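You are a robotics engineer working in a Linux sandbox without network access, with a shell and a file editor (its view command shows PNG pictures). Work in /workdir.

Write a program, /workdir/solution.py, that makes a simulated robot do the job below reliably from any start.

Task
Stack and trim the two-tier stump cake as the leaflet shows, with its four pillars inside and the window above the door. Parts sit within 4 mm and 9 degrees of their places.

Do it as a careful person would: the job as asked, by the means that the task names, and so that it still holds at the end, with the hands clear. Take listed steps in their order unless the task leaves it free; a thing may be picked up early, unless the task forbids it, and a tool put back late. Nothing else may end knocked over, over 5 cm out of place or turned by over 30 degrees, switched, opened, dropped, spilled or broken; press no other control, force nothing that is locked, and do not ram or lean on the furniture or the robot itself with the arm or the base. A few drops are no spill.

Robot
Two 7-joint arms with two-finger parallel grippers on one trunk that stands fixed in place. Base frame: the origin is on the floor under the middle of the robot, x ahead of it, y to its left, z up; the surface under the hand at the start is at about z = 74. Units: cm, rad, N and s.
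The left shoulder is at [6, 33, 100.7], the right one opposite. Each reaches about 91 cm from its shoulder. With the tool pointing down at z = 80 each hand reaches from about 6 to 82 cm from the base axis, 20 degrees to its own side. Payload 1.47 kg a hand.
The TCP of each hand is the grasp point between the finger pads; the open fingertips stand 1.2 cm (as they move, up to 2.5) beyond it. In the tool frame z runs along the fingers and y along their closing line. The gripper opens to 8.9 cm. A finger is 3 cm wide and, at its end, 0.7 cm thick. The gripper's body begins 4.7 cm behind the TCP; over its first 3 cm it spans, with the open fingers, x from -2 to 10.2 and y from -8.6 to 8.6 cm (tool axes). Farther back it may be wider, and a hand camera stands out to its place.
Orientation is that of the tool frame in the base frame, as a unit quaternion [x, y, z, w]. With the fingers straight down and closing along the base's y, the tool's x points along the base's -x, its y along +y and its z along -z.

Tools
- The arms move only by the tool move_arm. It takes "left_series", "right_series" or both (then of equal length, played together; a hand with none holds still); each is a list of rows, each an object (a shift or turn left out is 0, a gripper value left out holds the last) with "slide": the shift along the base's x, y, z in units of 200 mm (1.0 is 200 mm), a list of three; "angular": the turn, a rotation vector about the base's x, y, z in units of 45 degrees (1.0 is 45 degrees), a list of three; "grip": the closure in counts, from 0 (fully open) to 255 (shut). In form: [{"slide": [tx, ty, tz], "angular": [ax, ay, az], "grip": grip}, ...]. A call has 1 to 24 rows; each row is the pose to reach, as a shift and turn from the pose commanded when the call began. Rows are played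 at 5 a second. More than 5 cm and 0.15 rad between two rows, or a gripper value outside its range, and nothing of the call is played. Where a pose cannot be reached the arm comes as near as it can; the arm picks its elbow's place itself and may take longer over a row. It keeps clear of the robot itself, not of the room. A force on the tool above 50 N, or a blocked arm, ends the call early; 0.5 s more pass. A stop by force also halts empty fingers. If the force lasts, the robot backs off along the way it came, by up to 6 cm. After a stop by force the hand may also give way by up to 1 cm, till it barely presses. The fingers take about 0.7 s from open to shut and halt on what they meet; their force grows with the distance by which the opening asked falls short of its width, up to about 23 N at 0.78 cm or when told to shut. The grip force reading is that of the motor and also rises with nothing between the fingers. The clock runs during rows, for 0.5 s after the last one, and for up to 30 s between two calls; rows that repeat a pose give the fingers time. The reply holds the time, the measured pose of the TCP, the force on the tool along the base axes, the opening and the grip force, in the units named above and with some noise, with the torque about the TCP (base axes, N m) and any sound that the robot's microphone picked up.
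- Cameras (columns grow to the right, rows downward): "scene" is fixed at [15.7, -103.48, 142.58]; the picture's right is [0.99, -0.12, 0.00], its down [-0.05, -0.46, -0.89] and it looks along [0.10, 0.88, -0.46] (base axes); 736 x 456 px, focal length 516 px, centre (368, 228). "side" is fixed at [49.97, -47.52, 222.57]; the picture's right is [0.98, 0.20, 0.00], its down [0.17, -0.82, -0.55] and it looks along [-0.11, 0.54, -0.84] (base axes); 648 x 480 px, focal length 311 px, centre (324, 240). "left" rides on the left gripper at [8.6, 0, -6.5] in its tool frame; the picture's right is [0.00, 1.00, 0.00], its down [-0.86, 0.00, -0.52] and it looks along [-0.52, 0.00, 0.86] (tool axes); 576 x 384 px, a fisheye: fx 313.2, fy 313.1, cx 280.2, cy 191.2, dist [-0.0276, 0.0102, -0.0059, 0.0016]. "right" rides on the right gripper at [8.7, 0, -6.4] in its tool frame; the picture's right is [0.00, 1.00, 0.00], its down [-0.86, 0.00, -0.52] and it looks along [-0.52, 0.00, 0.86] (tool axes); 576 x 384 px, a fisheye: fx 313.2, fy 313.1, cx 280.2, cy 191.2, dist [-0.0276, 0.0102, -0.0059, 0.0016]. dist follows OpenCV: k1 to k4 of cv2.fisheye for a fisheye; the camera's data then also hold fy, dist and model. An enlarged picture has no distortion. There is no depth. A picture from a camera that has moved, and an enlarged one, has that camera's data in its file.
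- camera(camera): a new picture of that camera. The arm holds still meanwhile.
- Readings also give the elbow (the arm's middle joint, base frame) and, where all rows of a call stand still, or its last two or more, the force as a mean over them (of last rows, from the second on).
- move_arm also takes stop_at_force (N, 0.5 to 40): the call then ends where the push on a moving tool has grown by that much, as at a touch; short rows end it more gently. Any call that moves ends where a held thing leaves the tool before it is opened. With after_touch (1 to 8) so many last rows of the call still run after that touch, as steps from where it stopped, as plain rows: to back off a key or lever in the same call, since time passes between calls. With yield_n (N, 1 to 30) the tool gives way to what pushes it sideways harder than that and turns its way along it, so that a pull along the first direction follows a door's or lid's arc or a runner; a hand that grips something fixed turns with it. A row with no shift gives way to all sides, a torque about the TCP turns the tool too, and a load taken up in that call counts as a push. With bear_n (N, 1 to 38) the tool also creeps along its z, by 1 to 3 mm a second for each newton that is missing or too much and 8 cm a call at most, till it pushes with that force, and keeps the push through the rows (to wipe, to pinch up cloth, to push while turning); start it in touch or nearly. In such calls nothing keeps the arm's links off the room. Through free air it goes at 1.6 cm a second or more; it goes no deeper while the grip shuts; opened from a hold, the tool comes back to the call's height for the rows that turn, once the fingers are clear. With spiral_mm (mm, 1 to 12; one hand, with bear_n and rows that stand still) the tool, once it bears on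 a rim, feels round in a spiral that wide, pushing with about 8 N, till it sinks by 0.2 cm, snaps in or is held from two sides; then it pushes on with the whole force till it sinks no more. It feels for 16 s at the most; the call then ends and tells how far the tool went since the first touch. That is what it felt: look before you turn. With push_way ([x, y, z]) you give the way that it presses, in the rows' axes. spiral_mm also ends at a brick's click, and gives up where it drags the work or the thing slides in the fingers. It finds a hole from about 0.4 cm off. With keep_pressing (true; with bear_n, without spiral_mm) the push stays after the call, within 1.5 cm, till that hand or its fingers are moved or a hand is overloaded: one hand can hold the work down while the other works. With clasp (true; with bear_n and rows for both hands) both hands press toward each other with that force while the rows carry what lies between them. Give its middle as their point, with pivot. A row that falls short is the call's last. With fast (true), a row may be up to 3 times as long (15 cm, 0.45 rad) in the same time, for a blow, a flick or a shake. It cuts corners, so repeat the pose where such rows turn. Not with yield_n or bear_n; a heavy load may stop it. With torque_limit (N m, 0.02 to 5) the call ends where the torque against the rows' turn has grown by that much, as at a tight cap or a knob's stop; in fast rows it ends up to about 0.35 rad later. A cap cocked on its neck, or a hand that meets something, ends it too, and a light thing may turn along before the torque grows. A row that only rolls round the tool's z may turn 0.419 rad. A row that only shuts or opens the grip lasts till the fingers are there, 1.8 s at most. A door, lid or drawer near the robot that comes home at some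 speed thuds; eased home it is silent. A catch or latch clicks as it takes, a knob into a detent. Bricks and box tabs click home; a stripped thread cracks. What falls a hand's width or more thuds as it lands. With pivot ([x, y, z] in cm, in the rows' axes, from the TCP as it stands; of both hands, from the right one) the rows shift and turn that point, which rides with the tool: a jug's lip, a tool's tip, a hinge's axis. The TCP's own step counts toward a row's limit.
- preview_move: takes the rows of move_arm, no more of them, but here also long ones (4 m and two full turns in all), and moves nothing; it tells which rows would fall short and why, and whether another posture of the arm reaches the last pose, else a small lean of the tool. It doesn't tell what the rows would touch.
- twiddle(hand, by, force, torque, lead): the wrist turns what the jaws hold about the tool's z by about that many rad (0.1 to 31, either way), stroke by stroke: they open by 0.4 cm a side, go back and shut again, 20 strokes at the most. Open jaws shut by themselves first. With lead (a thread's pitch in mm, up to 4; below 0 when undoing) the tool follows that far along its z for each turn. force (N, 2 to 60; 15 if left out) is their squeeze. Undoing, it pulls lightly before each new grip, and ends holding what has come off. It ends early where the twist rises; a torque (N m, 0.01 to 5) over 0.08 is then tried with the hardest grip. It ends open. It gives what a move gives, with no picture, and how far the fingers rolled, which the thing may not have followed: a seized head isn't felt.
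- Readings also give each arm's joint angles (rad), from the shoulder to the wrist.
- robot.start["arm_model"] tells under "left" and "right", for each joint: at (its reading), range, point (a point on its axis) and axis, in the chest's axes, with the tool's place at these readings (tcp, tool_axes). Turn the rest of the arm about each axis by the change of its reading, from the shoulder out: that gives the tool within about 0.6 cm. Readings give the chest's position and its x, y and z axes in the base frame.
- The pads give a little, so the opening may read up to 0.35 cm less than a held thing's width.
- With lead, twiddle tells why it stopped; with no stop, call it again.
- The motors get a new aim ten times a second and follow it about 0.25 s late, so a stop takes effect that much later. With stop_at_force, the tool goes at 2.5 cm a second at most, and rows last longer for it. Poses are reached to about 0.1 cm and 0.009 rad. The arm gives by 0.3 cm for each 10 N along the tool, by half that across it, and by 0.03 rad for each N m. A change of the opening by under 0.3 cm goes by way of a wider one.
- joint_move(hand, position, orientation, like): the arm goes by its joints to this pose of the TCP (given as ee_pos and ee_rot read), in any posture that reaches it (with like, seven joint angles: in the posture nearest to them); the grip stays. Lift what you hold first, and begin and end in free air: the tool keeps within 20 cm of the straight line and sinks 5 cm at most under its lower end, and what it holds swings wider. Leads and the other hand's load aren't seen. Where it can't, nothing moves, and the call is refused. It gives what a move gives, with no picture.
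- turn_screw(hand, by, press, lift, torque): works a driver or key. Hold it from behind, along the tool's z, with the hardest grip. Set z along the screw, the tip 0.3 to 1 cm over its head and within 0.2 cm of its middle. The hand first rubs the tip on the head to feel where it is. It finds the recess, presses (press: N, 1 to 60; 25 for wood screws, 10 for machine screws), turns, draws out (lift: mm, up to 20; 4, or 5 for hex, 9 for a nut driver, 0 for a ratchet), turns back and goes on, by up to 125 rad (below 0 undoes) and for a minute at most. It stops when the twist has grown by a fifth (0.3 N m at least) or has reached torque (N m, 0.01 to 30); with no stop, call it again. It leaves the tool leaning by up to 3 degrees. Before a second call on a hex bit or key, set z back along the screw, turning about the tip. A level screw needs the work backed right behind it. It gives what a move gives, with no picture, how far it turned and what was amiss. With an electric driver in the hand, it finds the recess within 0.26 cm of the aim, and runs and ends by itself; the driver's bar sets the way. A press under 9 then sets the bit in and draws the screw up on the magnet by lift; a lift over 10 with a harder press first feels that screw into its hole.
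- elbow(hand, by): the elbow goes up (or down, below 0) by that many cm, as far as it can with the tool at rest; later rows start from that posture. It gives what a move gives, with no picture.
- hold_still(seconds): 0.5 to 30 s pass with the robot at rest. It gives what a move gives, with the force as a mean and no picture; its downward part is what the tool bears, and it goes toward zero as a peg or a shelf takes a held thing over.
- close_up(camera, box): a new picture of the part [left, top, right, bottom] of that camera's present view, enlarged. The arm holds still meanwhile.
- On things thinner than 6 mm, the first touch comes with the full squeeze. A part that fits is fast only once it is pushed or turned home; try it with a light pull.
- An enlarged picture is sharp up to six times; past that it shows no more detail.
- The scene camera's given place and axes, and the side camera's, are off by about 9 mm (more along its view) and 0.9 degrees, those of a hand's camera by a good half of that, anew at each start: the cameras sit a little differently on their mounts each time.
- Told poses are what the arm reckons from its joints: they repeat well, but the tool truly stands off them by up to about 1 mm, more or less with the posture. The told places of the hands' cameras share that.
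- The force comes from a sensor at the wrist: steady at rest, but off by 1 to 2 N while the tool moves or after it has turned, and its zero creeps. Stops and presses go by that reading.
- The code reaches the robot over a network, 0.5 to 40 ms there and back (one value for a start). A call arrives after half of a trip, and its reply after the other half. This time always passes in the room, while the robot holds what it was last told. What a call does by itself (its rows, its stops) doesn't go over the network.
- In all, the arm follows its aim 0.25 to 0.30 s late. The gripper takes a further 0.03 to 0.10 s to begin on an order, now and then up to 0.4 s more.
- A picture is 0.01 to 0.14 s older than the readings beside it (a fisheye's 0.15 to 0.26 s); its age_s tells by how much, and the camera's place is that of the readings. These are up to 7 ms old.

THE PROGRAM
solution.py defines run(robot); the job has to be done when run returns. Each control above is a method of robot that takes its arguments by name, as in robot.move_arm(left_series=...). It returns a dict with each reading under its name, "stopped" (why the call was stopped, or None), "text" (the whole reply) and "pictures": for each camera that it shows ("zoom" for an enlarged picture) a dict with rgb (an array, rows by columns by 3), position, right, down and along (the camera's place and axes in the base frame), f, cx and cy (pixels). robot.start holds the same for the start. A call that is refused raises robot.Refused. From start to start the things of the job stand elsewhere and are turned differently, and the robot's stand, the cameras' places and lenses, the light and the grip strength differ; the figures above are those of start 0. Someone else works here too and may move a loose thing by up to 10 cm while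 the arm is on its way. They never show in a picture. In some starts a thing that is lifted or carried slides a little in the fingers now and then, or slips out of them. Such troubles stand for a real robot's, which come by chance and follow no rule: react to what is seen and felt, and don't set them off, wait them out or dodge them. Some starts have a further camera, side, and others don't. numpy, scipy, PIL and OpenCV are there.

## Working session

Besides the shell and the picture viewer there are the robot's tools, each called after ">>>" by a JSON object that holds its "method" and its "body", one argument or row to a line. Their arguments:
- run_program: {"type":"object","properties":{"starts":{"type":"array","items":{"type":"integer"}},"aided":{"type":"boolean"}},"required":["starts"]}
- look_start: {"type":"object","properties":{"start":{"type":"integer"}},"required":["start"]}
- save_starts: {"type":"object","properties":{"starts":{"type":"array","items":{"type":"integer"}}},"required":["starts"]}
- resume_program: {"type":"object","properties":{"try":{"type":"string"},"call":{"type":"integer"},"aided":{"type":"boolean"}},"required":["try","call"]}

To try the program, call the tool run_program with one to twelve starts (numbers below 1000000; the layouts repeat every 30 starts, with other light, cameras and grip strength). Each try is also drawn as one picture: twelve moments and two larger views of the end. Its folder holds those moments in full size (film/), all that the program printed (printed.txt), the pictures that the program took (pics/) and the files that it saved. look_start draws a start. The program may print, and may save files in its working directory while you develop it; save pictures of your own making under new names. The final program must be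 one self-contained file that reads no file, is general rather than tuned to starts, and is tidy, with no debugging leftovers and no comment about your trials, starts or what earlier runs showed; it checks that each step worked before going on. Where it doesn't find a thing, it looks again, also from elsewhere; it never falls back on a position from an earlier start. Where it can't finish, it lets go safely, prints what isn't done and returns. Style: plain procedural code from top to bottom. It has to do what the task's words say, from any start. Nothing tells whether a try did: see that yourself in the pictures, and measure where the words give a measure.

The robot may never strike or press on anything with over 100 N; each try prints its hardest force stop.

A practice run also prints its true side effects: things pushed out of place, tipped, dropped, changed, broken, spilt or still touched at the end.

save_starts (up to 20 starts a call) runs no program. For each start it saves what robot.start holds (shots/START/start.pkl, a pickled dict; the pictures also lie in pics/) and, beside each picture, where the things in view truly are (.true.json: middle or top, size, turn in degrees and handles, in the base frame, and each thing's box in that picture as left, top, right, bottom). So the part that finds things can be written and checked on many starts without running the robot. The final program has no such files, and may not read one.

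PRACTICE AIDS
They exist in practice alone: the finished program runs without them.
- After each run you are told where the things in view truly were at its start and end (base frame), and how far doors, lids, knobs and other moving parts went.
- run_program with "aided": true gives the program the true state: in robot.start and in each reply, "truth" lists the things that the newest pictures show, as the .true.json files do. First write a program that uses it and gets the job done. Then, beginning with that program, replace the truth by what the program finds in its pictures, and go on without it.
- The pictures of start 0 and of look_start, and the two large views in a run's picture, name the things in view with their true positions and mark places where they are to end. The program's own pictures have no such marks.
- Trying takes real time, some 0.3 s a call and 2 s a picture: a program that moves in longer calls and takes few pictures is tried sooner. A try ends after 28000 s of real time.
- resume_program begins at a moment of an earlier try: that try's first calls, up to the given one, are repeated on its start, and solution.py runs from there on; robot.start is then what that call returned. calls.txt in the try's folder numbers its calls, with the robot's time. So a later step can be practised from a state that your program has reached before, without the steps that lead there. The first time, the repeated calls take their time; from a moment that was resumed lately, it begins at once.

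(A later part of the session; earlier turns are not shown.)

```bash
cd /workdir; cat dev/src/e_task.py
```

```text
# ---------------------------------------------------------------- choosing grips

# For each part: the way it goes in (its own axes), how deep, and the sideways offsets tried if it won't.
ROUND_TRIES = [(0, 0), (0.2, 0), (-0.2, 0), (0, 0.2), (0, -0.2), (0.4, 0), (-0.4, 0)]
SLOT_TRIES = ([(up, 0) for up in (0, 0.1, -0.1, 0.2, -0.2)] + list(itertools.product((0, 0.13, -0.13), (0.22, -0.22)))
              + [(up, 0) for up in (0.3, -0.3, 0.42)])
WAYS = {
    "pillar": ((0, 0, -1), 9.0, ROUND_TRIES),
    "tier": ((0, 0, -1), 1.0, ROUND_TRIES),
    "door": ((0, 1, 0), 2.8, SLOT_TRIES),
    "fungus": ((0, 1, 0), 2.8, SLOT_TRIES),
    "toadstool": ((0, 0, -1), 2.13, ROUND_TRIES),
    "candle": ((0, 0, -1), 2.0, ROUND_TRIES),
}
TABBED = ("door", "fungus")
HOVER = 7.0
# The fingers are told to shut only so much beyond a part's width, and less on its thin bits: cake crushes, wafer snaps.
SQUEEZE = {"pillar": 0.75, "tier": 0.81, "door": 0.9, "fungus": 0.8, "toadstool": 0.72, "candle": 0.65}
SOFT = 0.96  # Cake and marzipan then give to about this share of their width.
# Leans of the fingers on a flat part, each with the place of their lowest corner ahead of the part's middle.
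LEANS = ((0, 0), (20, -0.7), (-20, 0.7), (35, -0.2), (-35, 0.2), (-50, -0.1))


def grips_of(kind):
    """The ways to hold a part, as tool poses in its frame. Grips of a family differ only by a spin."""
    grips = []

    def add(tips, width, cost, spins=(0,), slack=1.2, lead=0.0, carry_only=False):
        family, pressed = len(grips), width if kind in RACK_PLACES else SOFT * width
        squeeze = SQUEEZE[kind] if kind in RACK_PLACES else min(SQUEEZE[kind], 0.08 + 0.23 * width)
        grips.extend(dict(tool=turn(z=spin) @ tips @ shift(z=-fingertip(pressed)), width=width, pressed=pressed,
                          opening=min(FULL_OPEN, width + slack), shut=width - squeeze, cost=cost, lead=lead, family=family,
                          carry_only=carry_only) for spin in spins)

    around = range(0, 360, 15)
    if kind in ("pillar", "candle"):
        radius, top = (0.9, 9.15) if kind == "pillar" else (0.45, 6.6)
        for pitch in (0, 12, -12):
            add(shift(z=top - 1.6) @ aim(0, pitch), 2 * radius, abs(pitch) / 8, around)
        for pitch in (45, 60):
            bite = (radius - 0.12) / (math.sin(math.radians(pitch)) + math.cos(math.radians(pitch)))
            add(shift(z=top - 1.2) @ aim(0, pitch) @ shift(1.55 - bite, 0, bite), 2 * radius, 5 + pitch / 30, around, 1.0)
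        for share, pitch in itertools.product((0.5, 0.15, 0.85), (90, -90)):
            add(shift(z=share * top) @ aim(0, pitch) @ shift(z=radius - 0.12), 2 * radius, 1 + 3 * abs(share - 0.5),
                (0, 180), 0.8, carry_only=True)
    elif kind == "tier":
        flats = (60, 90, 120, 210, 240, 270, 300, 330)  # Across two of its twelve sides, and off the window.
        for heading, pitch in itertools.product(flats, (0, 9, -9, 17, -17)):
            add(shift(z=3.8) @ aim(heading, pitch) @ shift(0.7, 0, 1), 8.69, abs(pitch) / 6, lead=3.2 + max(pitch / 55, -pitch / 20))
    elif kind == "toadstool":
        for pitch, slack in itertools.product((38, 50, 28, 62, 73), (1.2, 0.7)):
            add(shift(z=2.67) @ aim(0, pitch) @ shift(0.4, 0, 0.75), 3.2, abs(pitch - 42) / 15 + 1.2 - slack, around, slack)
        for pitch, side in itertools.product((55, 73, 90, 105, 120, 135), (1, -1)):
            if pitch <= 90:
                add(shift(z=0.4) @ aim(0, side * pitch) @ shift(z=0.3), 1.7, 1.5, around, 0.8, carry_only=True)
            add(shift(z=2.67) @ aim(0, side * pitch) @ shift(-0.7 * side * (pitch > 100), 0, 0.6), 3.2, 1, around,
                carry_only=True)
    elif kind == "fungus":
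        sides = (shift(z=-0.42), turn(y=180) @ shift(z=-0.55))
        for lift, slack in itertools.product((0, 0.2, 0.4), (1.2, 0.7)):
            extra = 4 * lift + 1.2 - slack
            for pitch, y, cost in ((4, -1.7, 0), (0, -1.7, 0.2), (11, -1.55, 0.8), (-8, -1.9, 0.8)):
                z = -0.42 + lift + 1.55 * math.sin(math.radians(abs(pitch)))
                add(shift(0, y, z) @ aim(90, pitch), 4.76, cost + extra, slack=slack)
            for side, heading, (pitch, ahead) in itertools.product(sides, (90, 270, 60, 120, 240, 300), LEANS):
                tips = turn(z=heading) @ shift(ahead) @ aim(0, pitch) @ shift(-1.55 * np.sign(pitch))
                add(side @ shift(0, -1.27, lift) @ tips, 4.76 if heading % 90 == 0 else 4.5, 0.5 + extra + abs(pitch) / 20,
                    slack=slack, carry_only=True)
        for side, heading in itertools.product(sides, (90, 270)):
            add(side @ shift(0, 1.8, 0.07) @ aim(heading), 1.58, 3, slack=1.0, carry_only=True)
        for on_edge, heading in itertools.product(RESTING["fungus"][1:], (90, 270)):
            add(shift(0, -1.27, 0.16) @ inv(on_edge) @ aim(heading), 1.43, 1.5, carry_only=True)
        for pitch in (55, 62):
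            add(shift(0, -0.9, 0.72) @ turn(y=180) @ aim(270, -pitch) @ shift(1.55), 4.76, 1, carry_only=True)
    else:
        for pitch, slack in itertools.product((15, 10, 22, 30), (1.4, 0.8)):
            corner = shift(0, -0.08, -1.8 + 2.7 * math.tan(math.radians(pitch)))
            add(corner @ aim(90, pitch) @ shift(1.55), 3.58, abs(pitch - 15) / 10 + 1.4 - slack, slack=slack)
        for heading, pitch in itertools.product((90, 270), range(-100, 101, 20)):
            add(shift(0, -0.46, 0.2) @ aim(heading, pitch) @ shift(z=0.9), 3.58, 1, slack=1.4, carry_only=True)
        for heading, pitch in itertools.product((0, 180), (0, 45, -45, 60, -60, 90, -90)):
            add(shift(0, -0.46, 0.69) @ aim(heading, pitch) @ shift(z=-0.3 - abs(pitch) / 150), 1.0, 1.5, carry_only=True)
    for side, pitch in itertools.product((1, -1), (45, 60, 90, 110)) if kind in TABBED else ():
        add(shift(0, 1.25, -0.35) @ aim(90 * side, -pitch * side), 1.58, 3, slack=1.0, carry_only=True)
    return grips


def stop_short(thing, part_pose, tool):
    """How far short of its place a part must be let go, so that the fingers stay off the cake."""
    if thing["kind"] != "pillar":
        return 0.0
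    points = apply(tool, hand_skin(1.8))
    points = points[norm(points[:, :2] - things_of("cake")[0]["pose"][:2, 3], axis=1) < 10.5]
    return max(0.0, part_pose[2, 3] + 9.35 - points[:, 2].min(initial=np.inf))


def split_at(bodies, height):
    """The solids that reach no higher than about a height, and the others."""
    low = [apply(pose, piece["corners"])[:, 2].max() < height + 0.3 for pose, piece in bodies]
    return list(itertools.compress(bodies, low)), list(itertools.compress(bodies, np.logical_not(low)))


def grip_costs(thing, pose, grips, hands, placing):
    """For each hand, how awkward each grip is with the part at a pose; infinite if it can't be made."""
    way, depth, _ = WAYS[thing["kind"]]
    way = pose[:3, :3] @ way
    unsure = [other for other in state["things"] if other["kind"] == "board" or other["rough"]]
    below, firm = split_at(obstacles(thing, *unsure), state["table"] if placing else corners_of(thing["shape"], pose)[:, 2].min())
    soft = [body for other in unsure if other is not thing and other["pose"] is not None
            for body in placed(other["shape"], other["pose"])]
    costs, ends = np.full(len(grips), np.inf), []
    for k, grip in enumerate(grips):
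        tool = pose @ grip["tool"]
        if placing:
            tool = shift(*-way * stop_short(thing, pose, tool)) @ tool
        stations = [tool @ shift(grip["lead"], 0, -back) for back in (0, HOVER / 2, HOVER)]
        stations += [shift(*-way * (depth + 1.5)) @ pose @ grip["tool"] if placing else shift(z=6) @ tool]
        ends += [tool, stations[2], stations[3]]
        lean = 180 - tilt_of(tool)
        if lean > 75 or (placing and grip["carry_only"]):
            continue
        opened = hand_skin(grip["opening"])
        points = np.vstack([apply(tool, hand_skin(grip["pressed"])), apply(tool, opened)])
        floor_gap = clearance(points, below, enough=0.03)
        if floor_gap < -0.12:
            continue
        points = np.vstack([points] + [apply(station, opened) for station in stations])
        gap = clearance(points, firm, enough=1.2)
        if gap > 0.1:
            soft_gap = clearance(points, soft, enough=0.5)
            costs[k] = (2 * (1.2 - gap) + 4 * (0.5 - max(soft_gap, 0)) + 6 * (soft_gap < 0) + 15 * (0.03 - floor_gap) + lean / 45
                        + (0 if placing else grip["cost"] + 2 * thing["misses"].count(grip["family"])))
    result, good = {hand: costs + thing["misses"].count(hand) for hand in hands}, np.flatnonzero(costs < np.inf)
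    for hand in hands if len(good) else ():
        joints, awkward = postures(hand, [ends[3 * k + n] for k in good for n in range(3)])
        for k, three, cost in zip(good, joints.reshape(-1, 3, 7), awkward.reshape(-1, 3).max(1)):
            smooth = abs(three - three[0]).max() < 0.7
            result[hand][k] += cost if cost < np.inf and smooth and arm_clearance(hand, three, firm + below) > 0.7 else np.inf
    return result


def best_pair(grips, first, second):
    """The cheapest (cost, hand, grip, other grip) of one family that serves at two poses."""
    best = (np.inf, None, None, None)
    families = np.array([grip["family"] for grip in grips])
    for hand, family in itertools.product(first, np.unique(families)):
        members = np.flatnonzero(families == family)
        i, j = (members[costs[hand][members].argmin()] for costs in (first, second))
        cost = first[hand][i] + second[hand][j] + 0.4 * (hand != state["busy"])
        if cost < best[0]:
            best = (cost, hand, grips[i], grips[j])
    return best


def free_spots(thing, rest):
    """Poses for a part, tilted like rest, on free bits of the table: near it, and in easy reach of either hand."""
    bodies, grid = split_at(obstacles(thing), state["table"])[1], table_grid()[::10, ::10].reshape(-1, 3)
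    spots = [(room, spot) for spot in grid + (0, 0, state["table"] + 0.5) if spot[0] > grid[0, 0] + 8 and abs(spot[1]) < 50
             and (room := clearance(spot[None], bodies, enough=9)) > (8 if thing["kind"] == "tier" else 5.5)]
    corners, chosen = corners_of(thing["shape"], rest), []
    rest = shift(*-corners.mean(0)[:2], -0.5 - corners[:, 2].min()) @ rest
    for wish in (thing["pose"][:2, 3], (45, 0), (45, 30), (45, -30)):
        if spots:
            chosen.append(max(spots, key=lambda entry: entry[0] - 0.2 * norm(entry[1][:2] - wish))[1])
            spots = [entry for entry in spots if norm(entry[1] - chosen[-1]) > 8]
    return [shift(*spot) @ turn(z=yaw) @ rest for spot in chosen for yaw in range(0, 360, 45)]


def rests_of(thing):
    """The tilts in which a loose part may be set down on its way, and whether it then tips over by itself."""
    if thing["base"] or thing["kind"] == "tier":
        return [] if thing["base"] else [(turn(), False)]
    if thing["kind"] == "fungus" and tilt_of(thing["pose"]) > 110:
        return [(turn(x=-74), True), (turn(y=180), False)]
    if thing["kind"] == "fungus" and tilt_of(thing["pose"]) > 60:
        return [(turn(*np.cross(thing["pose"][:3, 2], (0, 0, 40))) @ thing["pose"], True)]
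    return [(RESTING[thing["kind"]][0], False), (thing["pose"], False)]


def plan_for(thing, goal):
    """The hand and grip to take a part with, where to take it, and whether that is its place.

    A part that lies awkwardly is first laid down elsewhere, turned so that it can be gripped well.
    """
    grips = grips_of(thing["kind"])
    taking, placing = grip_costs(thing, thing["pose"], grips, HANDS, False), grip_costs(thing, goal, grips, HANDS, True)
    if thing["kind"] == "pillar" and tilt_of(thing["pose"]) > 45:
        flipped = thing["pose"] @ shift(z=9.15) @ turn(y=180)
        by_other_end = grip_costs(thing, flipped, grips, HANDS, False)
        if best_pair(grips, by_other_end, placing)[0] < best_pair(grips, taking, placing)[0]:
            thing["pose"], taking = flipped, by_other_end
    stops = [(goal, placing, 0)]
    best = best_pair(grips, taking, placing) + (goal, True)
    for rest, tipping in rests_of(thing):
        for spot in free_spots(thing, rest) if best[0] > 12 + 5 * thing["moves"] or not stops[1:] else ():
            if best[0] > 7 + 5 * thing["moves"]:
                resting = grip_costs(thing, spot, grips, HANDS, False)
                onward = 5 if tipping else min(best_pair(grips, resting, costs)[0] + more for _, costs, more in stops)
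                stops.append((spot, resting, onward + 3))
                cost, hand, grip, other = best_pair(grips, taking, resting)
                cost += onward - 2 + 5 * thing["moves"]
                if cost < best[0]:
                    best = (cost, hand, grip, other, spot, False)
    cost, hand, grip, other, target, final = best
    if cost == np.inf:
        return None
    return dict(hand=hand, grip=grip, final=final, cost=cost, target=target @ other["tool"] @ inv(grip["tool"]))


# ---------------------------------------------------------------- taking and placing

def neighbours(thing):
    """What may hide a thing in a picture."""
    loads = [body for other in state["things"] if other["held"] and other is not thing
             for body in placed(other["shape"], tool_of(other["held"][0]) @ other["held"][1])]
    return loads + obstacles(thing, *things_of("room", "board"))


def upright_axes(thing, pose):
    """The base's axes at the middle of a part."""
    return shift(*apply(pose, thing["shape"][0]["middle"]))


def measure_anew(thing):
    """Measures the small tier, a pillar or a candle from two sides. False if it isn't there."""
    pics, pose = [], thing["pose"]
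    for _ in range(2):
        pic = view(HANDS, corners_of(thing["shape"], pose), pics, skip=[thing])
        if not pic:
            return False
        pics.append(pic)
    if thing["kind"] == "tier":
        x, y, z = apply(pose, (0, 0, TIER_HEIGHT))
        pose, _ = find_tier("tier", pics, grid_of((x - 5, x + 5), (y - 5, y + 5)), z + np.arange(-1.5, 1.6, 0.75))
    pose, support = fit(pics, thing["shape"], pose, (1, 1, 1, 8, 8, 8), neighbours(thing), reach=1.0)
    twins = [body for other in things_of(thing["kind"]) if other is not thing and not other["rough"] and other["pose"] is not None
             for body in placed(other["shape"], other["pose"])]
    if support < 0.55 or clearance(apply(pose, [thing["shape"][0]["middle"]]), twins) < 0:
        return False
    thing["pose"] = level_spin(thing["kind"], pose)
    return True


def locate(thing):
    """Makes sure of a part's pose, looking for it anew if need be. False if it can't be found."""
    kind = thing["kind"]
    for again in range(4):
        if again:
            take_stock()
        if thing["base"] and thing["base"]["pose"][2, 3] > 0:
            return True
        while not thing["base"] and thing["pose"] is not None:
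            if inspect(thing) if kind in AREAS else measure_anew(thing):
                thing["rough"], thing["lost"] = False, None
< truncated lines 257-363 >
...              neighbours(base), base["pose"], [(0, 0, 0, 0, 0, yaw) for yaw in (4, -4, 8, -8) if again])
            if support > 0.55:
                move_thing(cake, pose @ inv(base["pose"]) @ cake["pose"])
                return True
    move_thing(cake, known)
    return False


def short_by(thing, goal):
    """How far a held part still is from its place, along the way it goes in."""
    hand, held = thing["held"]
    return (goal - tool_of(hand) @ held)[:3, 3] @ goal[:3, :3] @ WAYS[thing["kind"]][0]


def feel_in(thing, grip, goal, depth):
    """Pokes gently around a hole or slot. Each time the held part's tip is in, yields the tool's pose for home."""
    hand, (way, _, tries) = thing["held"][0], WAYS[thing["kind"]]
    way, level, tries = goal[:3, :3] @ way, thing["kind"] in TABBED, list(tries)
    while tries and holds(hand, grip) and measure_held(thing, grip):
        a, b = tries.pop(0)
        home = goal @ inv(thing["held"][1])
        end = shift(*-way * stop_short(thing, goal, home)) @ home
        if clearance(apply(end, hand_skin(opening_of(hand))), obstacles(*things_of("board"))) < -0.2:
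            break
        unsure = np.array([0.0, 0, 1]) if level else np.cross(home[:3, 1], way)
        unsure /= norm(unsure)
        line = shift(*(a * unsure + b * np.cross(way, unsure))) @ home
        if short_by(thing, goal) > depth + 1:
            slide(hand, shift(*-way * (depth + 1.1)) @ line, step=1.0)
        slide(hand, shift(*-way * (depth + 0.45)) @ line, step=0.3, guard=4)
        went = slide(hand, shift(*-way * (depth - 0.6)) @ line, step=0.08, guard=2.5)
        if (went or short_by(thing, goal) < depth - 0.45) and holds(hand, grip):
            yield line
        elif level and not b and short_by(thing, goal) < depth - 0.18:  # The tab is level with the slot, but catches a side.
            tries[:0] = [(a, aside) for aside in (0.11, -0.11, 0.2, -0.2)]
        back = max(0.5, depth + 0.7 - short_by(thing, goal))
        if not holds(hand, grip) or not slide(hand, shift(*-way * back) @ tool_of(hand), step=0.3, guard=8, settle=2):
            break


def push_home(thing, goal, line):
    """Pushes a part on till it touches home, or as far as the fingers may go, easing it where it binds."""
    hand, way = thing["held"][0], goal[:3, :3] @ WAYS[thing["kind"]][0]
    across = np.cross(line[:3, 1], way) / norm(np.cross(line[:3, 1], way))
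    end = stop_short(thing, goal, line) or -0.8
    near, least = max(end, 0) + 0.45, np.inf
    for ease in (0, 0.08, -0.08, 0.16, -0.16):
        eased = shift(*ease * across) @ line
        if ease:
            slide(hand, shift(*-way * (short_by(thing, goal) + 0.2)) @ eased)
        went = short_by(thing, goal) < near + 0.1 or slide(hand, shift(*-way * near) @ eased, step=0.25, guard=4)
        if went and slide(hand, shift(*-way * end) @ eased, step=0.08, guard=3):
            return thing["kind"] == "pillar"
        left = short_by(thing, goal) - max(end, 0)
        if left < 0.2 and (thing["kind"] not in TABBED or left < 0.03 or abs(left - least) < 0.07):  # A tab may only rub.
            return True
        least = min(least, left)
    return left < (0.5 if thing["kind"] == "tier" else 0.9)


def insert(thing, plan, base):
    """Carries a held part to the cake, measures both, and puts it in. False if it is still out."""
    hand, grip = plan["hand"], plan["grip"]
    way, depth, _ = WAYS[thing["kind"]]
    seat = inv(base["pose"]) @ plan["target"]
    for _ in range(2):
        if not holds(hand, grip) or not measure_base(base, grip, hand, base["pose"] @ seat @ grip["tool"]):
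            return False
        goal = base["pose"] @ seat
        out = -goal[:3, :3] @ way
        if travel(hand, shift(*out * (depth + 1.2) + (0, 0, 0.6)) @ goal @ inv(thing["held"][1])):
            if any(push_home(thing, goal, line) for line in feel_in(thing, grip, goal, depth)):
                return True
            if holds(hand, grip):
                slide(hand, shift(*out * (depth + 1.5 - short_by(thing, goal))) @ tool_of(hand), step=0.5, guard=8)
    return False


def set_down(thing, grip, pose, base=None):
    """Lowers a held part till it rests, at a pose or else on a free spot, and lets go."""
    hand, rack = thing["held"][0], things_of("rack")[0]
    spots = ([pose] if base is None or base is rack else []) + free_spots(thing, pose)
    spot = next((spot for spot in spots
                 if not holds(hand, grip) or travel(hand, shift(z=4) @ spot @ inv(thing["held"][1]))), None)
    if holds(hand, grip):
        line = next(feel_in(thing, grip, pose, RACK_TOP - RACK_FLOOR), None) if spot is pose and base is rack else None
        thing["base"] = None if line is None else rack
        if line is None and spot is not None and base is not rack and measure_held(thing, grip):
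            line = spot @ inv(thing["held"][1])
        if line is None or slide(hand, shift(z=0.6) @ line, step=0.4, guard=3):
            slide(hand, shift(z=-30 if line is None else -2) @ tool_of(hand), step=0.2 if line is None else 0.08, guard=2.5)
    let_go(hand, thing, grip)


def best_push(thing, points, bodies, way):
    """The (cost, length) of the push one way after which a part is gripped best and still rests safely."""
    pushes, margin = [(np.inf, 0)], min(clearance(points, bodies), 0.3) - 0.25
    for length in (3, 6, 10, 15):
        move = shift(*way * length)
        end = apply(move, points.mean(0))
        if (all_clear(between(np.eye(4), move, 1.0), points, bodies, margin) and on_table(end, 7)
                and ground_of(end[None, None] * (1, 1, 0), obstacles(thing))[0, 0, 2] > points[:, 2].min() - 3.5):
            costs = grip_costs(thing, move @ thing["pose"], grips_of(thing["kind"]), HANDS, False)
            awkward = min(15, *(cost.min() for cost in costs.values()))
            pushes.append((awkward + 0.2 * length - 2 * clearance(apply(move, points), bodies), length))
    return min(pushes)


def push_clear(thing):
    """Pushes a part that leaves the fingers no room toward free space, with the shut fingertips. False if it can't."""
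    points, fingers = apply(thing["pose"], np.vstack([skin(piece, 1.0) for piece in thing["shape"]])), hand_skin(0)
    bodies, choices, moves = split_at(obstacles(thing), points[:, 2].min())[1], [], []
    for heading in range(0, 360, 15):
        way = turn(z=heading)[:3, 0]
        cost, length = best_push(thing, points, bodies, way)
        for spin, pitch, aside in itertools.product(range(0, 360, 90), (0, 20, -20), (0, 1, -1)) if length else ():
            tool = shift(*points.mean(0)) @ turn(z=heading) @ shift(y=aside) @ aim(spin, pitch) @ shift(z=-fingertip(0))
            tool = shift(z=points[:, 2].min() + 0.3 - apply(tool, fingers)[:, 2].min()) @ tool
            while clearance(apply(tool, fingers), placed(thing["shape"], thing["pose"]), enough=0.4) < 0.4:
                tool = shift(*way * -0.4) @ tool
            move = way * (length + 0.5)
            if all_clear(between(tool, shift(*move) @ tool) + [shift(z=HOVER / 2) @ tool], fingers, bodies, 0.2):
                choices.append((cost + abs(pitch) / 20 + abs(aside) + spin % 180 / 180, shift(z=HOVER) @ tool))
                moves.append(move)
    hand = go_to_best(HANDS, choices) if choices else None
    if hand:
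        above = tool_of(hand)
        move = moves[np.argmin([cost / 100 + norm(pose - above) for cost, pose in choices])]
        set_opening(hand, 0.1)
        if slide(hand, shift(z=-HOVER) @ above, step=0.3, guard=3) or slide(hand, shift(z=0.2) @ tool_of(hand)):
            start = tool_of(hand)
            slide(hand, shift(*move) @ start, step=0.4, guard=4)
            thing["pose"] = shift(*(tool_of(hand) - start)[:3, 3]) @ thing["pose"]
            slide(hand, shift(*move * -0.4 / norm(move)) @ tool_of(hand))
        slide(hand, shift(z=HOVER) @ tool_of(hand), step=1.5)
    return bool(hand)


def seated(thing, goal, slack):
    """Whether a part is within slack of its place ("home"), short of it ("partly") or elsewhere (None).

    The cake stops it from going deeper and a slot holds a tab from the sides, so what the pictures
    show in those ways counts less. They are also given more slack once it was pushed home again.
    """
    error, middle, way = inv(goal) @ thing["pose"], thing["shape"][0]["middle"], WAYS[thing["kind"]][0]
    off, tabbed = apply(error, middle) - middle, thing["kind"] in TABBED
    short, aside = 0.1 * tabbed - off @ way, norm(np.cross(off, way))
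    turned = norm(turn_of(error)) if tabbed or thing["kind"] == "tier" else tilt_of(error)
    amiss = math.hypot(max(short, -short / 2), aside * (0.75 if tabbed else 1))
    if amiss < slack + 0.04 * np.clip(thing["pushes"] - 1, 0, 4) and turned < 8:
        return "home"
    return "partly" if aside < 0.6 and norm(off) < 3 and turned < 15 else None


def sits(thing, hand, goal):
    """Checks in one or two pictures how a part that was let go sits at its place."""
    points, axes = corners_of(thing["shape"], goal, 0.8), upright_axes(thing, goal)
    sigma = (0.1, 0.1, 0.3, 0.3, 0.3, 0.1) if thing["kind"] == "pillar" else (0.3, 0.3, 0.15, 4, 4, 4)
    starts = [np.r_[goal[:3, :3] @ WAYS[thing["kind"]][0] * -out, 0, 0, 0] for out in (0.7, 1.4)]
    pics, verdict = [zoom(hand, points)], None
    while True:
        pose, support = best_fit(pics, thing["shape"], goal, sigma, neighbours(thing), axes, starts)
        if support > 0.45:
            thing["pose"] = pose
            verdict = seated(thing, goal, 0.25 if len(pics) == 1 else 0.32)
        pic = view([hand], points, pics, skip=[thing]) if len(pics) == 1 and verdict != "home" else None
        if not pic:
            return verdict
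        pics.append(pic)


def carry(thing, plan, base, seat):
    """Grips a part and takes it where the plan says. True if it is then seen to sit at its seat."""
    hand, grip, spin = plan["hand"], plan["grip"], inv(base["pose"] @ seat) @ plan["target"]
    if not grasp(thing, hand, grip):
        thing["misses"] += [hand, grip["family"]]
        if thing["base"]:
            thing["base"] = thing["base"] if len(thing["misses"]) < 4 else None
            take_stock()
    elif not lift(thing):
        thing["misses"] += [hand, grip["family"]]
        let_go(hand, thing, grip)
        thing["pose"], thing["base"] = thing["from"]
    elif not plan["final"]:
        thing["moves"] += 1
        set_down(thing, grip, plan["target"])
    elif insert(thing, plan, base):
        thing["pushes"] += 1
        let_go(hand, thing, grip)
        verdict = sits(thing, hand, base["pose"] @ seat @ spin)
        thing["base"] = base if verdict else None
        return verdict == "home"
    elif holds(hand, grip):
        thing["misses"] += [hand, grip["family"]]
        set_down(thing, grip, *thing["from"])
    else:
        thing["lost"], goal = tool_of(hand)[:2, 3], base["pose"] @ seat @ spin
        let_go(hand, thing, grip)
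        if norm((thing["pose"] - goal)[:3, 3]) < WAYS[thing["kind"]][1] + 3 and sits(thing, hand, goal) == "home":
            return True
        take_stock()
    return False


def in_the_way(thing):
    """Whether a part has been lost from the fingers, or lies on the cake or its board."""
    cake = things_of("cake")[0]["pose"]
    return thing["lost"] is not None or thing["pose"] is not None and norm((thing["pose"] - cake)[:2, 3]) < 13


def fit_part(kind, base, seat):
    """Puts one part of a kind at its seat on the large or the small tier, trying again as needed."""
    for _ in range(16):
        thing = min((thing for thing in things_of(kind) if not thing["done"]),
                    key=lambda thing: (thing["base"] is not base, len(thing["misses"]) - 8 * in_the_way(thing),
                                       thing["pose"] is None, -thing["moves"]))
        if not locate(thing):
            return False
        sitting = seated(thing, base["pose"] @ seat, 0.25)
        stuck = not thing["base"] and sum(miss in HANDS for miss in thing["misses"]) > 2
        plan = None if sitting == "home" or stuck else plan_for(thing, base["pose"] @ seat)
        if sitting == "home" or plan and carry(thing, plan, base, seat):
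            thing["done"], thing["base"], thing["lost"] = True, base, None
            return True
        if not plan:
            thing["misses"] = [None] * (len(thing["misses"]) + 1)
            if sitting:
                thing["base"] = None  # So it is measured anew.
            elif kind == "tier" or thing["base"] or not push_clear(thing):
                take_stock()
    return False


def prepare(robot):
    """Finds the cake, calibrates both hand cameras on it and surveys the table."""
    start = robot.start
    state.clear()
    state.update({"robot": robot, "readings": dict(start), "table": 74.0, "things": [], "surveys": 0, "places": {},
                  "busy": None, "arm": {hand: read_arm(start, hand) for hand in HANDS},
                  "bias": {hand: np.zeros(7) for hand in HANDS}, "mount": {hand: np.eye(4) for hand in HANDS}})
    state["first"] = {hand: read_picture(hand, start["pictures"][hand]) for hand in HANDS}
    state["table tint"] = {hand: table_tint(pic) for hand, pic in state["first"].items()}
    cake = add_thing("cake")
    cake["pose"] = find_cake([state["first"]["right"]], 0.55)
    for move in ((-4, -10, 2), (0, 18, 0), (8, -8, 0)):
        if cake["pose"] is None and slide("right", shift(*move) @ tool_of("right"), settle=2):
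            cake["pose"] = find_cake([snap("right")], 0.55)
    if cake["pose"] is None:
        return False
    room = add_thing("room", find_leaflet(list(state["first"].values()), cake))
    if not any(calibrate(cake) for _ in range(3)):
        return False
    state["table"] = room["pose"][2, 3] = cake["pose"][2, 3] - CAKE_HEIGHT
    rack = add_thing("rack", shift(z=-100))
    for kind, places in RACK_PLACES.items():
        for x, y in places:
            add_thing(kind, rack["pose"] @ shift(x, y, RACK_FLOOR), base=rack)
    for kind in ("tier", "ring", "door") + ("fungus",) * 3 + ("toadstool",) * 2:
        add_thing(kind)
    take_stock()
    return True


def run(robot):
    if not prepare(robot):
        print("Nothing is done: the large tier could not be found and measured.")
        return
    cake, tier = things_of("cake")[0], things_of("tier")[0]
    steps = [("pillar", cake, shift(x, y, -9.0)) for x, y in PILLAR_HOLES]
    steps += [("tier", cake, TIER_SEAT), ("door", cake, DOOR_SLOT)]
    steps += [("fungus", cake, slot) for slot in FUNGUS_SLOTS]
    steps += [("toadstool", cake, shift(x, y)) for x, y in TOADSTOOL_HOLES]
    steps += [("candle", tier, shift(x, y, TIER_HEIGHT - WAYS["candle"][1])) for x, y in CANDLE_HOLES]
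    while steps and fit_part(*steps[0]):
        steps.pop(0)
    for hand in HANDS:
        park(hand)
    print("Not done: " + ", ".join(kind for kind, _, _ in steps) if steps else "The cake is stacked and trimmed.")
```

>>> {"method": "run_program", "body": {
  "starts": [115,50,51,52,53,57,59,118],
  "aided": true
}}

```text
start 115: the program ran to its end; ended at 884 s after 541 calls; force stops 0; side effects: none; picture: runs/043_start115/film.png
truly, at the start (base frame, cm): large stump tier middle [62.8, 10.2, 79.1], turned -97.0 degrees; cake pillar middle [71.0, 46.3, 79.1], turned -90.0 degrees; cake pillar middle [71.0, 41.1, 79.1], turned -90.0 degrees; cake pillar middle [71.0, 35.9, 79.1], turned -90.0 degrees; cake pillar middle [71.0, 30.7, 79.1], turned -90.0 degrees; small stump tier middle [67.0, -13.3, 80.6], turned -102.0 degrees; beeswax candle middle [65.4, 41.5, 78.2], turned -90.0 degrees; beeswax candle middle [65.4, 37.5, 78.2], turned -90.0 degrees; beeswax candle middle [65.4, 33.5, 78.2], turned -90.0 degrees; marzipan toadstool middle [78.0, 33.3, 75.0], turned 140.0 degrees; marzipan toadstool middle [49.0, 44.4, 75.0], turned 125.0 degrees; marzipan shelf fungus middle [66.9, -31.4, 74.7], turned -169.0 degrees; marzipan shelf fungus middle [51.5, -31.4, 75.5], turned -16.0 degrees; marzipan shelf fungus middle [43.9, -12.3, 74.7], turned -75.0 degrees; marzipan fairy door middle [87.8, 41.5, 76.6], turned 56.0 degrees; marble marzipan board middle [51.9, -20.7, 74.4], turned -93.0 degrees
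truly, at the end (base frame, cm): large stump tier middle [62.8, 10.2, 79.1], turned -97.0 degrees; cake pillar middle [67.1, 11.9, 79.8], turned -122.0 degrees; cake pillar middle [66.6, 7.6, 79.8], turned -114.0 degrees; cake pillar middle [62.9, 12.4, 79.8], turned 129.0 degrees; cake pillar middle [62.4, 8.2, 79.8], turned -157.0 degrees; small stump tier middle [64.8, 10.0, 87.0], turned -97.0 degrees; beeswax candle middle [63.5, 10.2, 92.4], turned 7.0 degrees; beeswax candle middle [65.5, 12.3, 92.4], turned 2.0 degrees; beeswax candle middle [64.9, 7.6, 92.4], turned 70.0 degrees; marzipan toadstool middle [57.9, 16.0, 85.1], turned 71.0 degrees; marzipan toadstool middle [56.5, 5.9, 85.1], turned 157.0 degrees; marzipan shelf fungus middle [58.0, 2.0, 78.2], turned -30.0 degrees; marzipan shelf fungus middle [55.1, 4.3, 81.0], turned -52.0 degrees; marzipan shelf fungus middle [57.0, 17.8, 80.4], turned -142.0 degrees; marzipan fairy door middle [53.5, 11.4, 77.8], turned -97.0 degrees
The cake is stacked and trimmed.
calls 541 sim 884 real 1120 robot 1036 flags 1 ['plan_for -> left fam26 c6.9 final False w5.0 pick [87.2, 41.']

start 50: the program ran to its end; ended at 844 s after 525 calls; force stops 0; side effects: none; picture: runs/043_start50/film.png
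truly, at the start (base frame, cm): large stump tier middle [57.5, 9.5, 79.1], turned -91.0 degrees; cake pillar middle [64.8, 50.9, 79.1], turned -90.0 degrees; cake pillar middle [64.9, 45.7, 79.1], turned -90.0 degrees; cake pillar middle [64.9, 40.5, 79.1], turned -90.0 degrees; cake pillar middle [64.9, 35.3, 79.1], turned -90.0 degrees; small stump tier middle [63.9, -20.4, 80.6], turned -86.0 degrees; beeswax candle middle [59.2, 46.0, 78.2], turned -90.0 degrees; beeswax candle middle [59.3, 42.0, 78.2], turned -90.0 degrees; beeswax candle middle [59.3, 38.0, 78.2], turned -90.0 degrees; marzipan toadstool middle [50.1, 47.3, 75.0], turned 16.0 degrees; marzipan toadstool middle [71.0, 35.9, 75.0], turned 1.0 degrees; marzipan shelf fungus middle [51.1, -10.9, 75.5], turned -81.0 degrees; marzipan shelf fungus middle [38.6, -18.2, 74.7], turned -92.0 degrees; marzipan shelf fungus middle [52.4, -19.8, 75.5], turned 110.0 degrees; marzipan fairy door middle [39.5, 11.2, 76.6], turned -134.0 degrees; marble door board middle [48.2, 35.0, 74.4], turned -90.0 degrees
truly, at the end (base frame, cm): large stump tier middle [57.5, 9.5, 79.1], turned -91.0 degrees; cake pillar middle [61.6, 11.5, 79.8], turned -135.0 degrees; cake pillar middle [61.6, 7.4, 79.8], turned 178.0 degrees; cake pillar middle [57.4, 11.6, 79.8], turned -162.0 degrees; cake pillar middle [57.4, 7.4, 79.8], turned -149.0 degrees; small stump tier middle [59.5, 9.5, 87.0], turned -90.0 degrees; beeswax candle middle [58.1, 9.5, 92.4], turned -159.0 degrees; beeswax candle middle [60.0, 11.9, 92.4], turned -105.0 degrees; beeswax candle middle [59.9, 7.1, 92.4], turned -151.0 degrees; marzipan toadstool middle [51.8, 4.6, 85.1], turned 102.0 degrees; marzipan toadstool middle [52.0, 14.7,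 85.1], turned 115.0 degrees; marzipan shelf fungus middle [53.8, 0.8, 78.2], turned -23.0 degrees; marzipan shelf fungus middle [50.9, 16.3, 80.4], turned -136.0 degrees; marzipan shelf fungus middle [50.7, 2.8, 81.0], turned -45.0 degrees; marzipan fairy door middle [48.2, 9.6, 77.8], turned -90.0 degrees; marble door board middle [48.2, 35.0, 74.4], turned -90.0 degrees
The cake is stacked and trimmed.
calls 525 sim 844 real 1183 robot 1102 flags 0 []

start 51: the program ran to its end; ended at 902 s after 552 calls; force stops 0; side effects: none; picture: runs/043_start51/film.png
truly, at the start (base frame, cm): large stump tier middle [52.1, -4.0, 79.1], turned -95.0 degrees; cake pillar middle [63.0, 35.6, 79.1], turned -93.0 degrees; cake pillar middle [62.7, 30.4, 79.1], turned -93.0 degrees; cake pillar middle [62.5, 25.2, 79.1], turned -93.0 degrees; cake pillar middle [62.2, 20.0, 79.1], turned -93.0 degrees; small stump tier middle [55.8, -47.2, 77.6], turned -124.0 degrees; beeswax candle middle [57.2, 31.1, 78.2], turned -93.0 degrees; beeswax candle middle [57.0, 27.1, 78.2], turned -93.0 degrees; beeswax candle middle [56.7, 23.1, 78.2], turned -93.0 degrees; marzipan toadstool middle [52.4, 37.4, 75.0], turned 112.0 degrees; marzipan toadstool middle [33.9, -6.4, 75.0], turned 178.0 degrees; marzipan shelf fungus middle [35.2, -23.3, 75.0], turned 57.0 degrees; marzipan shelf fungus middle [48.7, -33.7, 75.3], turned 129.0 degrees; marzipan shelf fungus middle [37.4, -44.8, 75.5], turned 40.0 degrees; marzipan fairy door middle [33.7, 11.0, 76.6], turned 15.0 degrees; marble door board middle [43.2, 20.0, 74.4], turned -90.0 degrees
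truly, at the end (base frame, cm): large stump tier middle [52.1, -4.0, 79.1], turned -95.0 degrees; cake pillar middle [56.4, -2.2, 79.8], turned -139.0 degrees; cake pillar middle [56.0, -6.4, 79.8], turned -49.0 degrees; cake pillar middle [52.2, -1.9, 79.8], turned -131.0 degrees; cake pillar middle [51.9, -6.1, 79.8], turned -143.0 degrees; small stump tier middle [54.2, -4.2, 87.0], turned -95.0 degrees; beeswax candle middle [52.8, -4.0, 92.4], turned -126.0 degrees; beeswax candle middle [54.8, -1.7, 92.4], turned -156.0 degrees; beeswax candle middle [54.4, -6.6, 92.4], turned -81.0 degrees; marzipan toadstool middle [47.0, 1.6, 85.1], turned 4.0 degrees; marzipan toadstool middle [46.0, -8.6, 85.1], turned 145.0 degrees; marzipan shelf fungus middle [44.9, -10.2, 81.0], turned -49.0 degrees; marzipan shelf fungus middle [47.8, -12.5, 78.2], turned -27.0 degrees; marzipan shelf fungus middle [46.0, 3.3, 80.4], turned -139.0 degrees; marzipan fairy door middle [42.8, -3.3, 77.8], turned -94.0 degrees; marble marzipan board middle [42.6, -33.7, 74.4], turned -91.0 degrees
The cake is stacked and trimmed.
calls 552 sim 902 real 1118 robot 1028 flags 1 ['plan_for -> right fam0 c6.1 final False w5.0 pick [34.27, 8.']

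start 52: the program ran to its end; ended at 834 s after 529 calls; force stops 0; side effects: none; picture: runs/043_start52/film.png
truly, at the start (base frame, cm): large stump tier middle [57.6, 5.7, 79.1], turned -90.0 degrees; cake pillar middle [66.0, 41.3, 79.1], turned -90.0 degrees; cake pillar middle [66.0, 36.1, 79.1], turned -90.0 degrees; cake pillar middle [66.0, 30.9, 79.1], turned -90.0 degrees; cake pillar middle [66.0, 25.7, 79.1], turned -90.0 degrees; small stump tier middle [68.5, -26.7, 80.6], turned -127.0 degrees; beeswax candle middle [60.4, 36.5, 78.2], turned -90.0 degrees; beeswax candle middle [60.4, 32.5, 78.2], turned -90.0 degrees; beeswax candle middle [60.4, 28.5, 78.2], turned -90.0 degrees; marzipan toadstool middle [72.8, 39.9, 75.0], turned -38.0 degrees; marzipan toadstool middle [46.9, 54.7, 75.0], turned 16.0 degrees; marzipan shelf fungus middle [38.8, -24.2, 74.7], turned -13.0 degrees; marzipan shelf fungus middle [53.2, -23.5, 75.5], turned -95.0 degrees; marzipan shelf fungus middle [38.8, -9.3, 74.7], turned -41.0 degrees; marzipan fairy door middle [53.5, 35.2, 77.4], turned 121.0 degrees; marble door board middle [48.2, 30.0, 74.4], turned -90.0 degrees
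truly, at the end (base frame, cm): large stump tier middle [57.6, 5.7, 79.1], turned -90.0 degrees; cake pillar middle [61.8, 7.8, 79.8], turned -110.0 degrees; cake pillar middle [61.8, 3.7, 79.8], turned -118.0 degrees; cake pillar middle [57.5, 7.9, 79.8], turned -131.0 degrees; cake pillar middle [57.5, 3.6, 79.8], turned -130.0 degrees; small stump tier middle [59.7, 5.7, 87.0], turned -89.0 degrees; beeswax candle middle [58.3, 5.7, 92.4], turned -120.0 degrees; beeswax candle middle [60.1, 8.1, 92.4], turned -150.0 degrees; beeswax candle middle [60.1, 3.4, 92.4], turned -75.0 degrees; marzipan toadstool middle [52.2, 11.0, 85.1], turned 48.0 degrees; marzipan toadstool middle [51.8, 0.7, 85.1], turned 102.0 degrees; marzipan shelf fungus middle [51.0, 12.5, 80.4], turned -135.0 degrees; marzipan shelf fungus middle [50.9, -1.0, 81.0], turned -45.0 degrees; marzipan shelf fungus middle [54.0, -3.0, 78.2], turned -23.0 degrees; marzipan fairy door middle [48.3, 5.8, 77.8], turned -90.0 degrees
The cake is stacked and trimmed.
calls 529 sim 834 real 1060 robot 971 flags 1 ['plan_for -> left fam12 c4.4 final False w5.0 pick [53.97, 35']

start 53: the program ran to its end; ended at 885 s after 532 calls; force stops 0; side effects: none; picture: runs/043_start53/film.png
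truly, at the start (base frame, cm): large stump tier middle [54.8, -0.1, 79.1], turned -94.0 degrees; cake pillar middle [67.8, 36.3, 79.1], turned -89.0 degrees; cake pillar middle [67.9, 31.1, 79.1], turned -89.0 degrees; cake pillar middle [68.1, 25.9, 79.1], turned -89.0 degrees; cake pillar middle [68.2, 20.7, 79.1], turned -89.0 degrees; small stump tier middle [64.9, -30.6, 80.6], turned -108.0 degrees; beeswax candle middle [62.3, 31.3, 78.2], turned -89.0 degrees; beeswax candle middle [62.4, 27.3, 78.2], turned -89.0 degrees; beeswax candle middle [62.5, 23.3, 78.2], turned -89.0 degrees; marzipan toadstool middle [45.8, 26.7, 75.8], turned 109.0 degrees; marzipan toadstool middle [73.0, 29.7, 75.5], turned 70.0 degrees; marzipan shelf fungus middle [40.2, -43.8, 75.0], turned 113.0 degrees; marzipan shelf fungus middle [50.5, -31.0, 75.5], turned -59.0 degrees; marzipan shelf fungus middle [50.7, -47.0, 75.0], turned 22.0 degrees; marzipan fairy door middle [48.3, 38.6, 76.6], turned 91.0 degrees; marble door board middle [47.8, 25.4, 74.4], turned -113.0 degrees
truly, at the end (base frame, cm): large stump tier middle [54.8, -0.1, 79.1], turned -94.0 degrees; cake pillar middle [59.1, 1.7, 79.8], turned -110.0 degrees; cake pillar middle [58.8, -2.5, 79.8], turned -19.0 degrees; cake pillar middle [54.8, 2.0, 79.8], turned -124.0 degrees; cake pillar middle [54.6, -2.2, 79.8], turned 161.0 degrees; small stump tier middle [56.8, -0.3, 87.0], turned -95.0 degrees; beeswax candle middle [55.5, -0.2, 92.4], turned -95.0 degrees; beeswax candle middle [57.4, 2.2, 92.4], turned -156.0 degrees; beeswax candle middle [57.1, -2.6, 92.4], turned -108.0 degrees; marzipan toadstool middle [48.8, -4.7, 85.1], turned 147.0 degrees; marzipan toadstool middle [49.7, 5.5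, 85.1], turned 86.0 degrees; marzipan shelf fungus middle [48.7, 7.2, 80.4], turned -139.0 degrees; marzipan shelf fungus middle [50.5, -8.6, 78.2], turned -27.0 degrees; marzipan shelf fungus middle [47.6, -6.3, 81.0], turned -49.0 degrees; marzipan fairy door middle [45.4, 0.6, 77.8], turned -94.0 degrees; marble marzipan board middle [47.1, -33.2, 74.4], turned -86.0 degrees
The cake is stacked and trimmed.
calls 532 sim 884 real 1190 robot 1105 flags 1 ['plan_for -> left fam504 c5.6 final False w4.4 pick [74.54, 2']

start 57: the program ran to its end; ended at 863 s after 523 calls; force stops 0; side effects: none; picture: runs/043_start57/film.png
truly, at the start (base frame, cm): large stump tier middle [50.0, 6.4, 79.1], turned -89.0 degrees; cake pillar middle [58.0, 44.2, 79.1], turned -104.0 degrees; cake pillar middle [56.7, 39.2, 79.1], turned -104.0 degrees; cake pillar middle [55.4, 34.1, 79.1], turned -104.0 degrees; cake pillar middle [54.1, 29.1, 79.1], turned -104.0 degrees; small stump tier middle [58.8, -24.7, 80.6], turned -78.0 degrees; beeswax candle middle [51.4, 40.9, 78.2], turned -104.0 degrees; beeswax candle middle [50.4, 37.1, 78.2], turned -104.0 degrees; beeswax candle middle [49.4, 33.2, 78.2], turned -104.0 degrees; marzipan toadstool middle [40.8, 48.4, 75.0], turned 18.0 degrees; marzipan toadstool middle [31.5, 9.5, 75.0], turned 168.0 degrees; marzipan shelf fungus middle [28.6, -23.8, 74.7], turned 12.0 degrees; marzipan shelf fungus middle [42.2, -27.0, 75.5], turned 49.0 degrees; marzipan shelf fungus middle [34.2, -34.2, 75.5], turned 96.0 degrees; marzipan fairy door middle [28.8, 30.7, 76.6], turned -55.0 degrees; pillar block middle [53.4, 37.3, 75.4], turned -104.0 degrees
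truly, at the end (base frame, cm): large stump tier middle [50.0, 6.4, 79.1], turned -89.0 degrees; cake pillar middle [54.0, 8.5, 79.8], turned 139.0 degrees; cake pillar middle [54.0, 4.2, 79.8], turned -118.0 degrees; cake pillar middle [49.9, 8.4, 79.8], turned -91.0 degrees; cake pillar middle [49.9, 4.2, 79.8], turned 1.0 degrees; small stump tier middle [52.0, 6.4, 87.0], turned -90.0 degrees; beeswax candle middle [50.6, 6.3, 92.4], turned 1.0 degrees; beeswax candle middle [52.4, 8.9, 92.4], turned 92.0 degrees; beeswax candle middle [52.4, 4.0, 92.4], turned -16.0 degrees; marzipan toadstool middle [44.4, 11.5, 85.1], turned 124.0 degrees; marzipan toadstool middle [44.2, 1.3, 85.1], turned 92.0 degrees; marzipan shelf fungus middle [43.1, 13.0, 80.4], turned -135.0 degrees; marzipan shelf fungus middle [43.3, -0.4, 81.0], turned -44.0 degrees; marzipan shelf fungus middle [46.4, -2.5, 78.2], turned -22.0 degrees; marzipan fairy door middle [40.6, 6.3, 77.8], turned -90.0 degrees; marble door board middle [38.2, 30.0, 74.4], turned -90.0 degrees
The cake is stacked and trimmed.
calls 523 sim 863 real 1074 robot 987 flags 0 []

start 59: the program ran to its end; ended at 877 s after 550 calls; force stops 0; side effects: none; picture: runs/043_start59/film.png
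truly, at the start (base frame, cm): large stump tier middle [46.4, -9.8, 79.1], turned -84.0 degrees; cake pillar middle [53.9, 28.8, 79.1], turned -85.0 degrees; cake pillar middle [54.3, 23.6, 79.1], turned -85.0 degrees; cake pillar middle [54.7, 18.4, 79.1], turned -85.0 degrees; cake pillar middle [55.1, 13.2, 79.1], turned -85.0 degrees; small stump tier middle [55.9, -42.1, 80.6], turned -94.0 degrees; beeswax candle middle [48.7, 23.6, 78.2], turned -85.0 degrees; beeswax candle middle [49.0, 19.6, 78.2], turned -85.0 degrees; beeswax candle middle [49.3, 15.6, 78.2], turned -85.0 degrees; marzipan toadstool middle [31.4, 26.9, 75.0], turned 29.0 degrees; marzipan toadstool middle [35.5, 15.0, 75.8], turned -4.0 degrees; marzipan shelf fungus middle [43.1, -31.3, 75.5], turned -1.0 degrees; marzipan shelf fungus middle [34.4, -50.0, 75.0], turned 68.0 degrees; marzipan shelf fungus middle [28.2, -28.6, 74.7], turned 178.0 degrees; marzipan fairy door middle [68.7, 20.6, 76.6], turned -42.0 degrees; marble door board middle [34.2, 13.2, 74.4], turned -74.0 degrees
truly, at the end (base frame, cm): large stump tier middle [46.4, -9.8, 79.1], turned -84.0 degrees; cake pillar middle [50.2, -7.3, 79.8], turned -120.0 degrees; cake pillar middle [50.6, -11.6, 79.8], turned -133.0 degrees; cake pillar middle [46.0, -7.7, 79.8], turned -143.0 degrees; cake pillar middle [46.5, -11.9, 79.8], turned -135.0 degrees; small stump tier middle [48.3, -9.7, 87.0], turned -84.0 degrees; beeswax candle middle [46.9, -9.8, 92.4], turned -113.0 degrees; beeswax candle middle [48.5, -7.3, 92.4], turned -95.0 degrees; beeswax candle middle [49.0, -12.1, 92.4], turned -159.0 degrees; marzipan toadstool middle [40.3, -5.1, 85.1], turned 44.0 degrees; marzipan toadstool middle [41.2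, -15.4, 85.1], turned -175.0 degrees; marzipan shelf fungus middle [40.4, -17.3, 81.0], turned -39.0 degrees; marzipan shelf fungus middle [43.6, -18.9, 78.2], turned -17.0 degrees; marzipan shelf fungus middle [39.0, -3.8, 80.4], turned -129.0 degrees; marzipan fairy door middle [37.1, -10.7, 77.8], turned -85.0 degrees; marble marzipan board middle [40.8, -41.1, 74.4], turned -86.0 degrees
The cake is stacked and trimmed.
calls 550 sim 877 real 1209 robot 1125 flags 0 []

start 118: the program ran to its end; ended at 1081 s after 669 calls; force stops 0; side effects: none; picture: runs/043_start118/film.png
truly, at the start (base frame, cm): large stump tier middle [56.8, -8.7, 79.1], turned -85.0 degrees; cake pillar middle [70.5, 28.0, 79.1], turned -89.0 degrees; cake pillar middle [70.6, 22.8, 79.1], turned -89.0 degrees; cake pillar middle [70.7, 17.6, 79.1], turned -89.0 degrees; cake pillar middle [70.8, 12.4, 79.1], turned -89.0 degrees; small stump tier middle [49.0, -53.9, 77.6], turned 156.0 degrees; beeswax candle middle [65.0, 23.1, 78.2], turned -89.0 degrees; beeswax candle middle [65.1, 19.1, 78.2], turned -89.0 degrees; beeswax candle middle [65.2, 15.1, 78.2], turned -89.0 degrees; marzipan toadstool middle [58.2, 32.9, 75.0], turned 13.0 degrees; marzipan toadstool middle [54.5, 13.8, 75.0], turned -162.0 degrees; marzipan shelf fungus middle [77.7, -38.0, 74.7], turned 152.0 degrees; marzipan shelf fungus middle [43.7, -29.0, 75.5], turned -38.0 degrees; marzipan shelf fungus middle [39.4, -37.9, 74.7], turned 0.0 degrees; marzipan fairy door middle [46.6, 28.3, 76.6], turned 80.0 degrees
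truly, at the end (base frame, cm): large stump tier middle [56.8, -8.7, 79.1], turned -85.0 degrees; cake pillar middle [60.7, -6.3, 79.8], turned 5.0 degrees; cake pillar middle [57.0, -10.8, 79.8], turned -100.0 degrees; cake pillar middle [61.1, -10.4, 79.8], turned -131.0 degrees; cake pillar middle [56.5, -6.6, 79.8], turned -104.0 degrees; small stump tier middle [58.8, -8.5, 87.0], turned -85.0 degrees; beeswax candle middle [57.3, -8.7, 92.4], turned 124.0 degrees; beeswax candle middle [59.0, -6.0, 92.4], turned 34.0 degrees; beeswax candle middle [59.4, -10.9, 92.4], turned -115.0 degrees; marzipan toadstool middle [50.8, -4.1, 85.1], turned 124.0 degrees; marzipan toadstool middle [51.5, -14.2, 85.1], turned -30.0 degrees; marzipan shelf fungus middle [50.7, -16.0, 81.0], turned -40.0 degrees; marzipan shelf fungus middle [54.0, -17.8, 78.2], turned -17.0 degrees; marzipan shelf fungus middle [49.5, -2.6, 80.4], turned -130.0 degrees; marzipan fairy door middle [47.5, -9.6, 77.8], turned -85.0 degrees; marble marzipan board middle [47.2, -38.5, 74.4], turned -90.0 degrees
The cake is stacked and trimmed.
calls 669 sim 1081 real 1372 robot 1278 flags 5 ['feel_in -> FAILED', 'feel_in -> FAILED', 'insert -> FALSE', 'plan_for -> right fam11 c4.5 final False w6.0 pick [78.41, -']
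```

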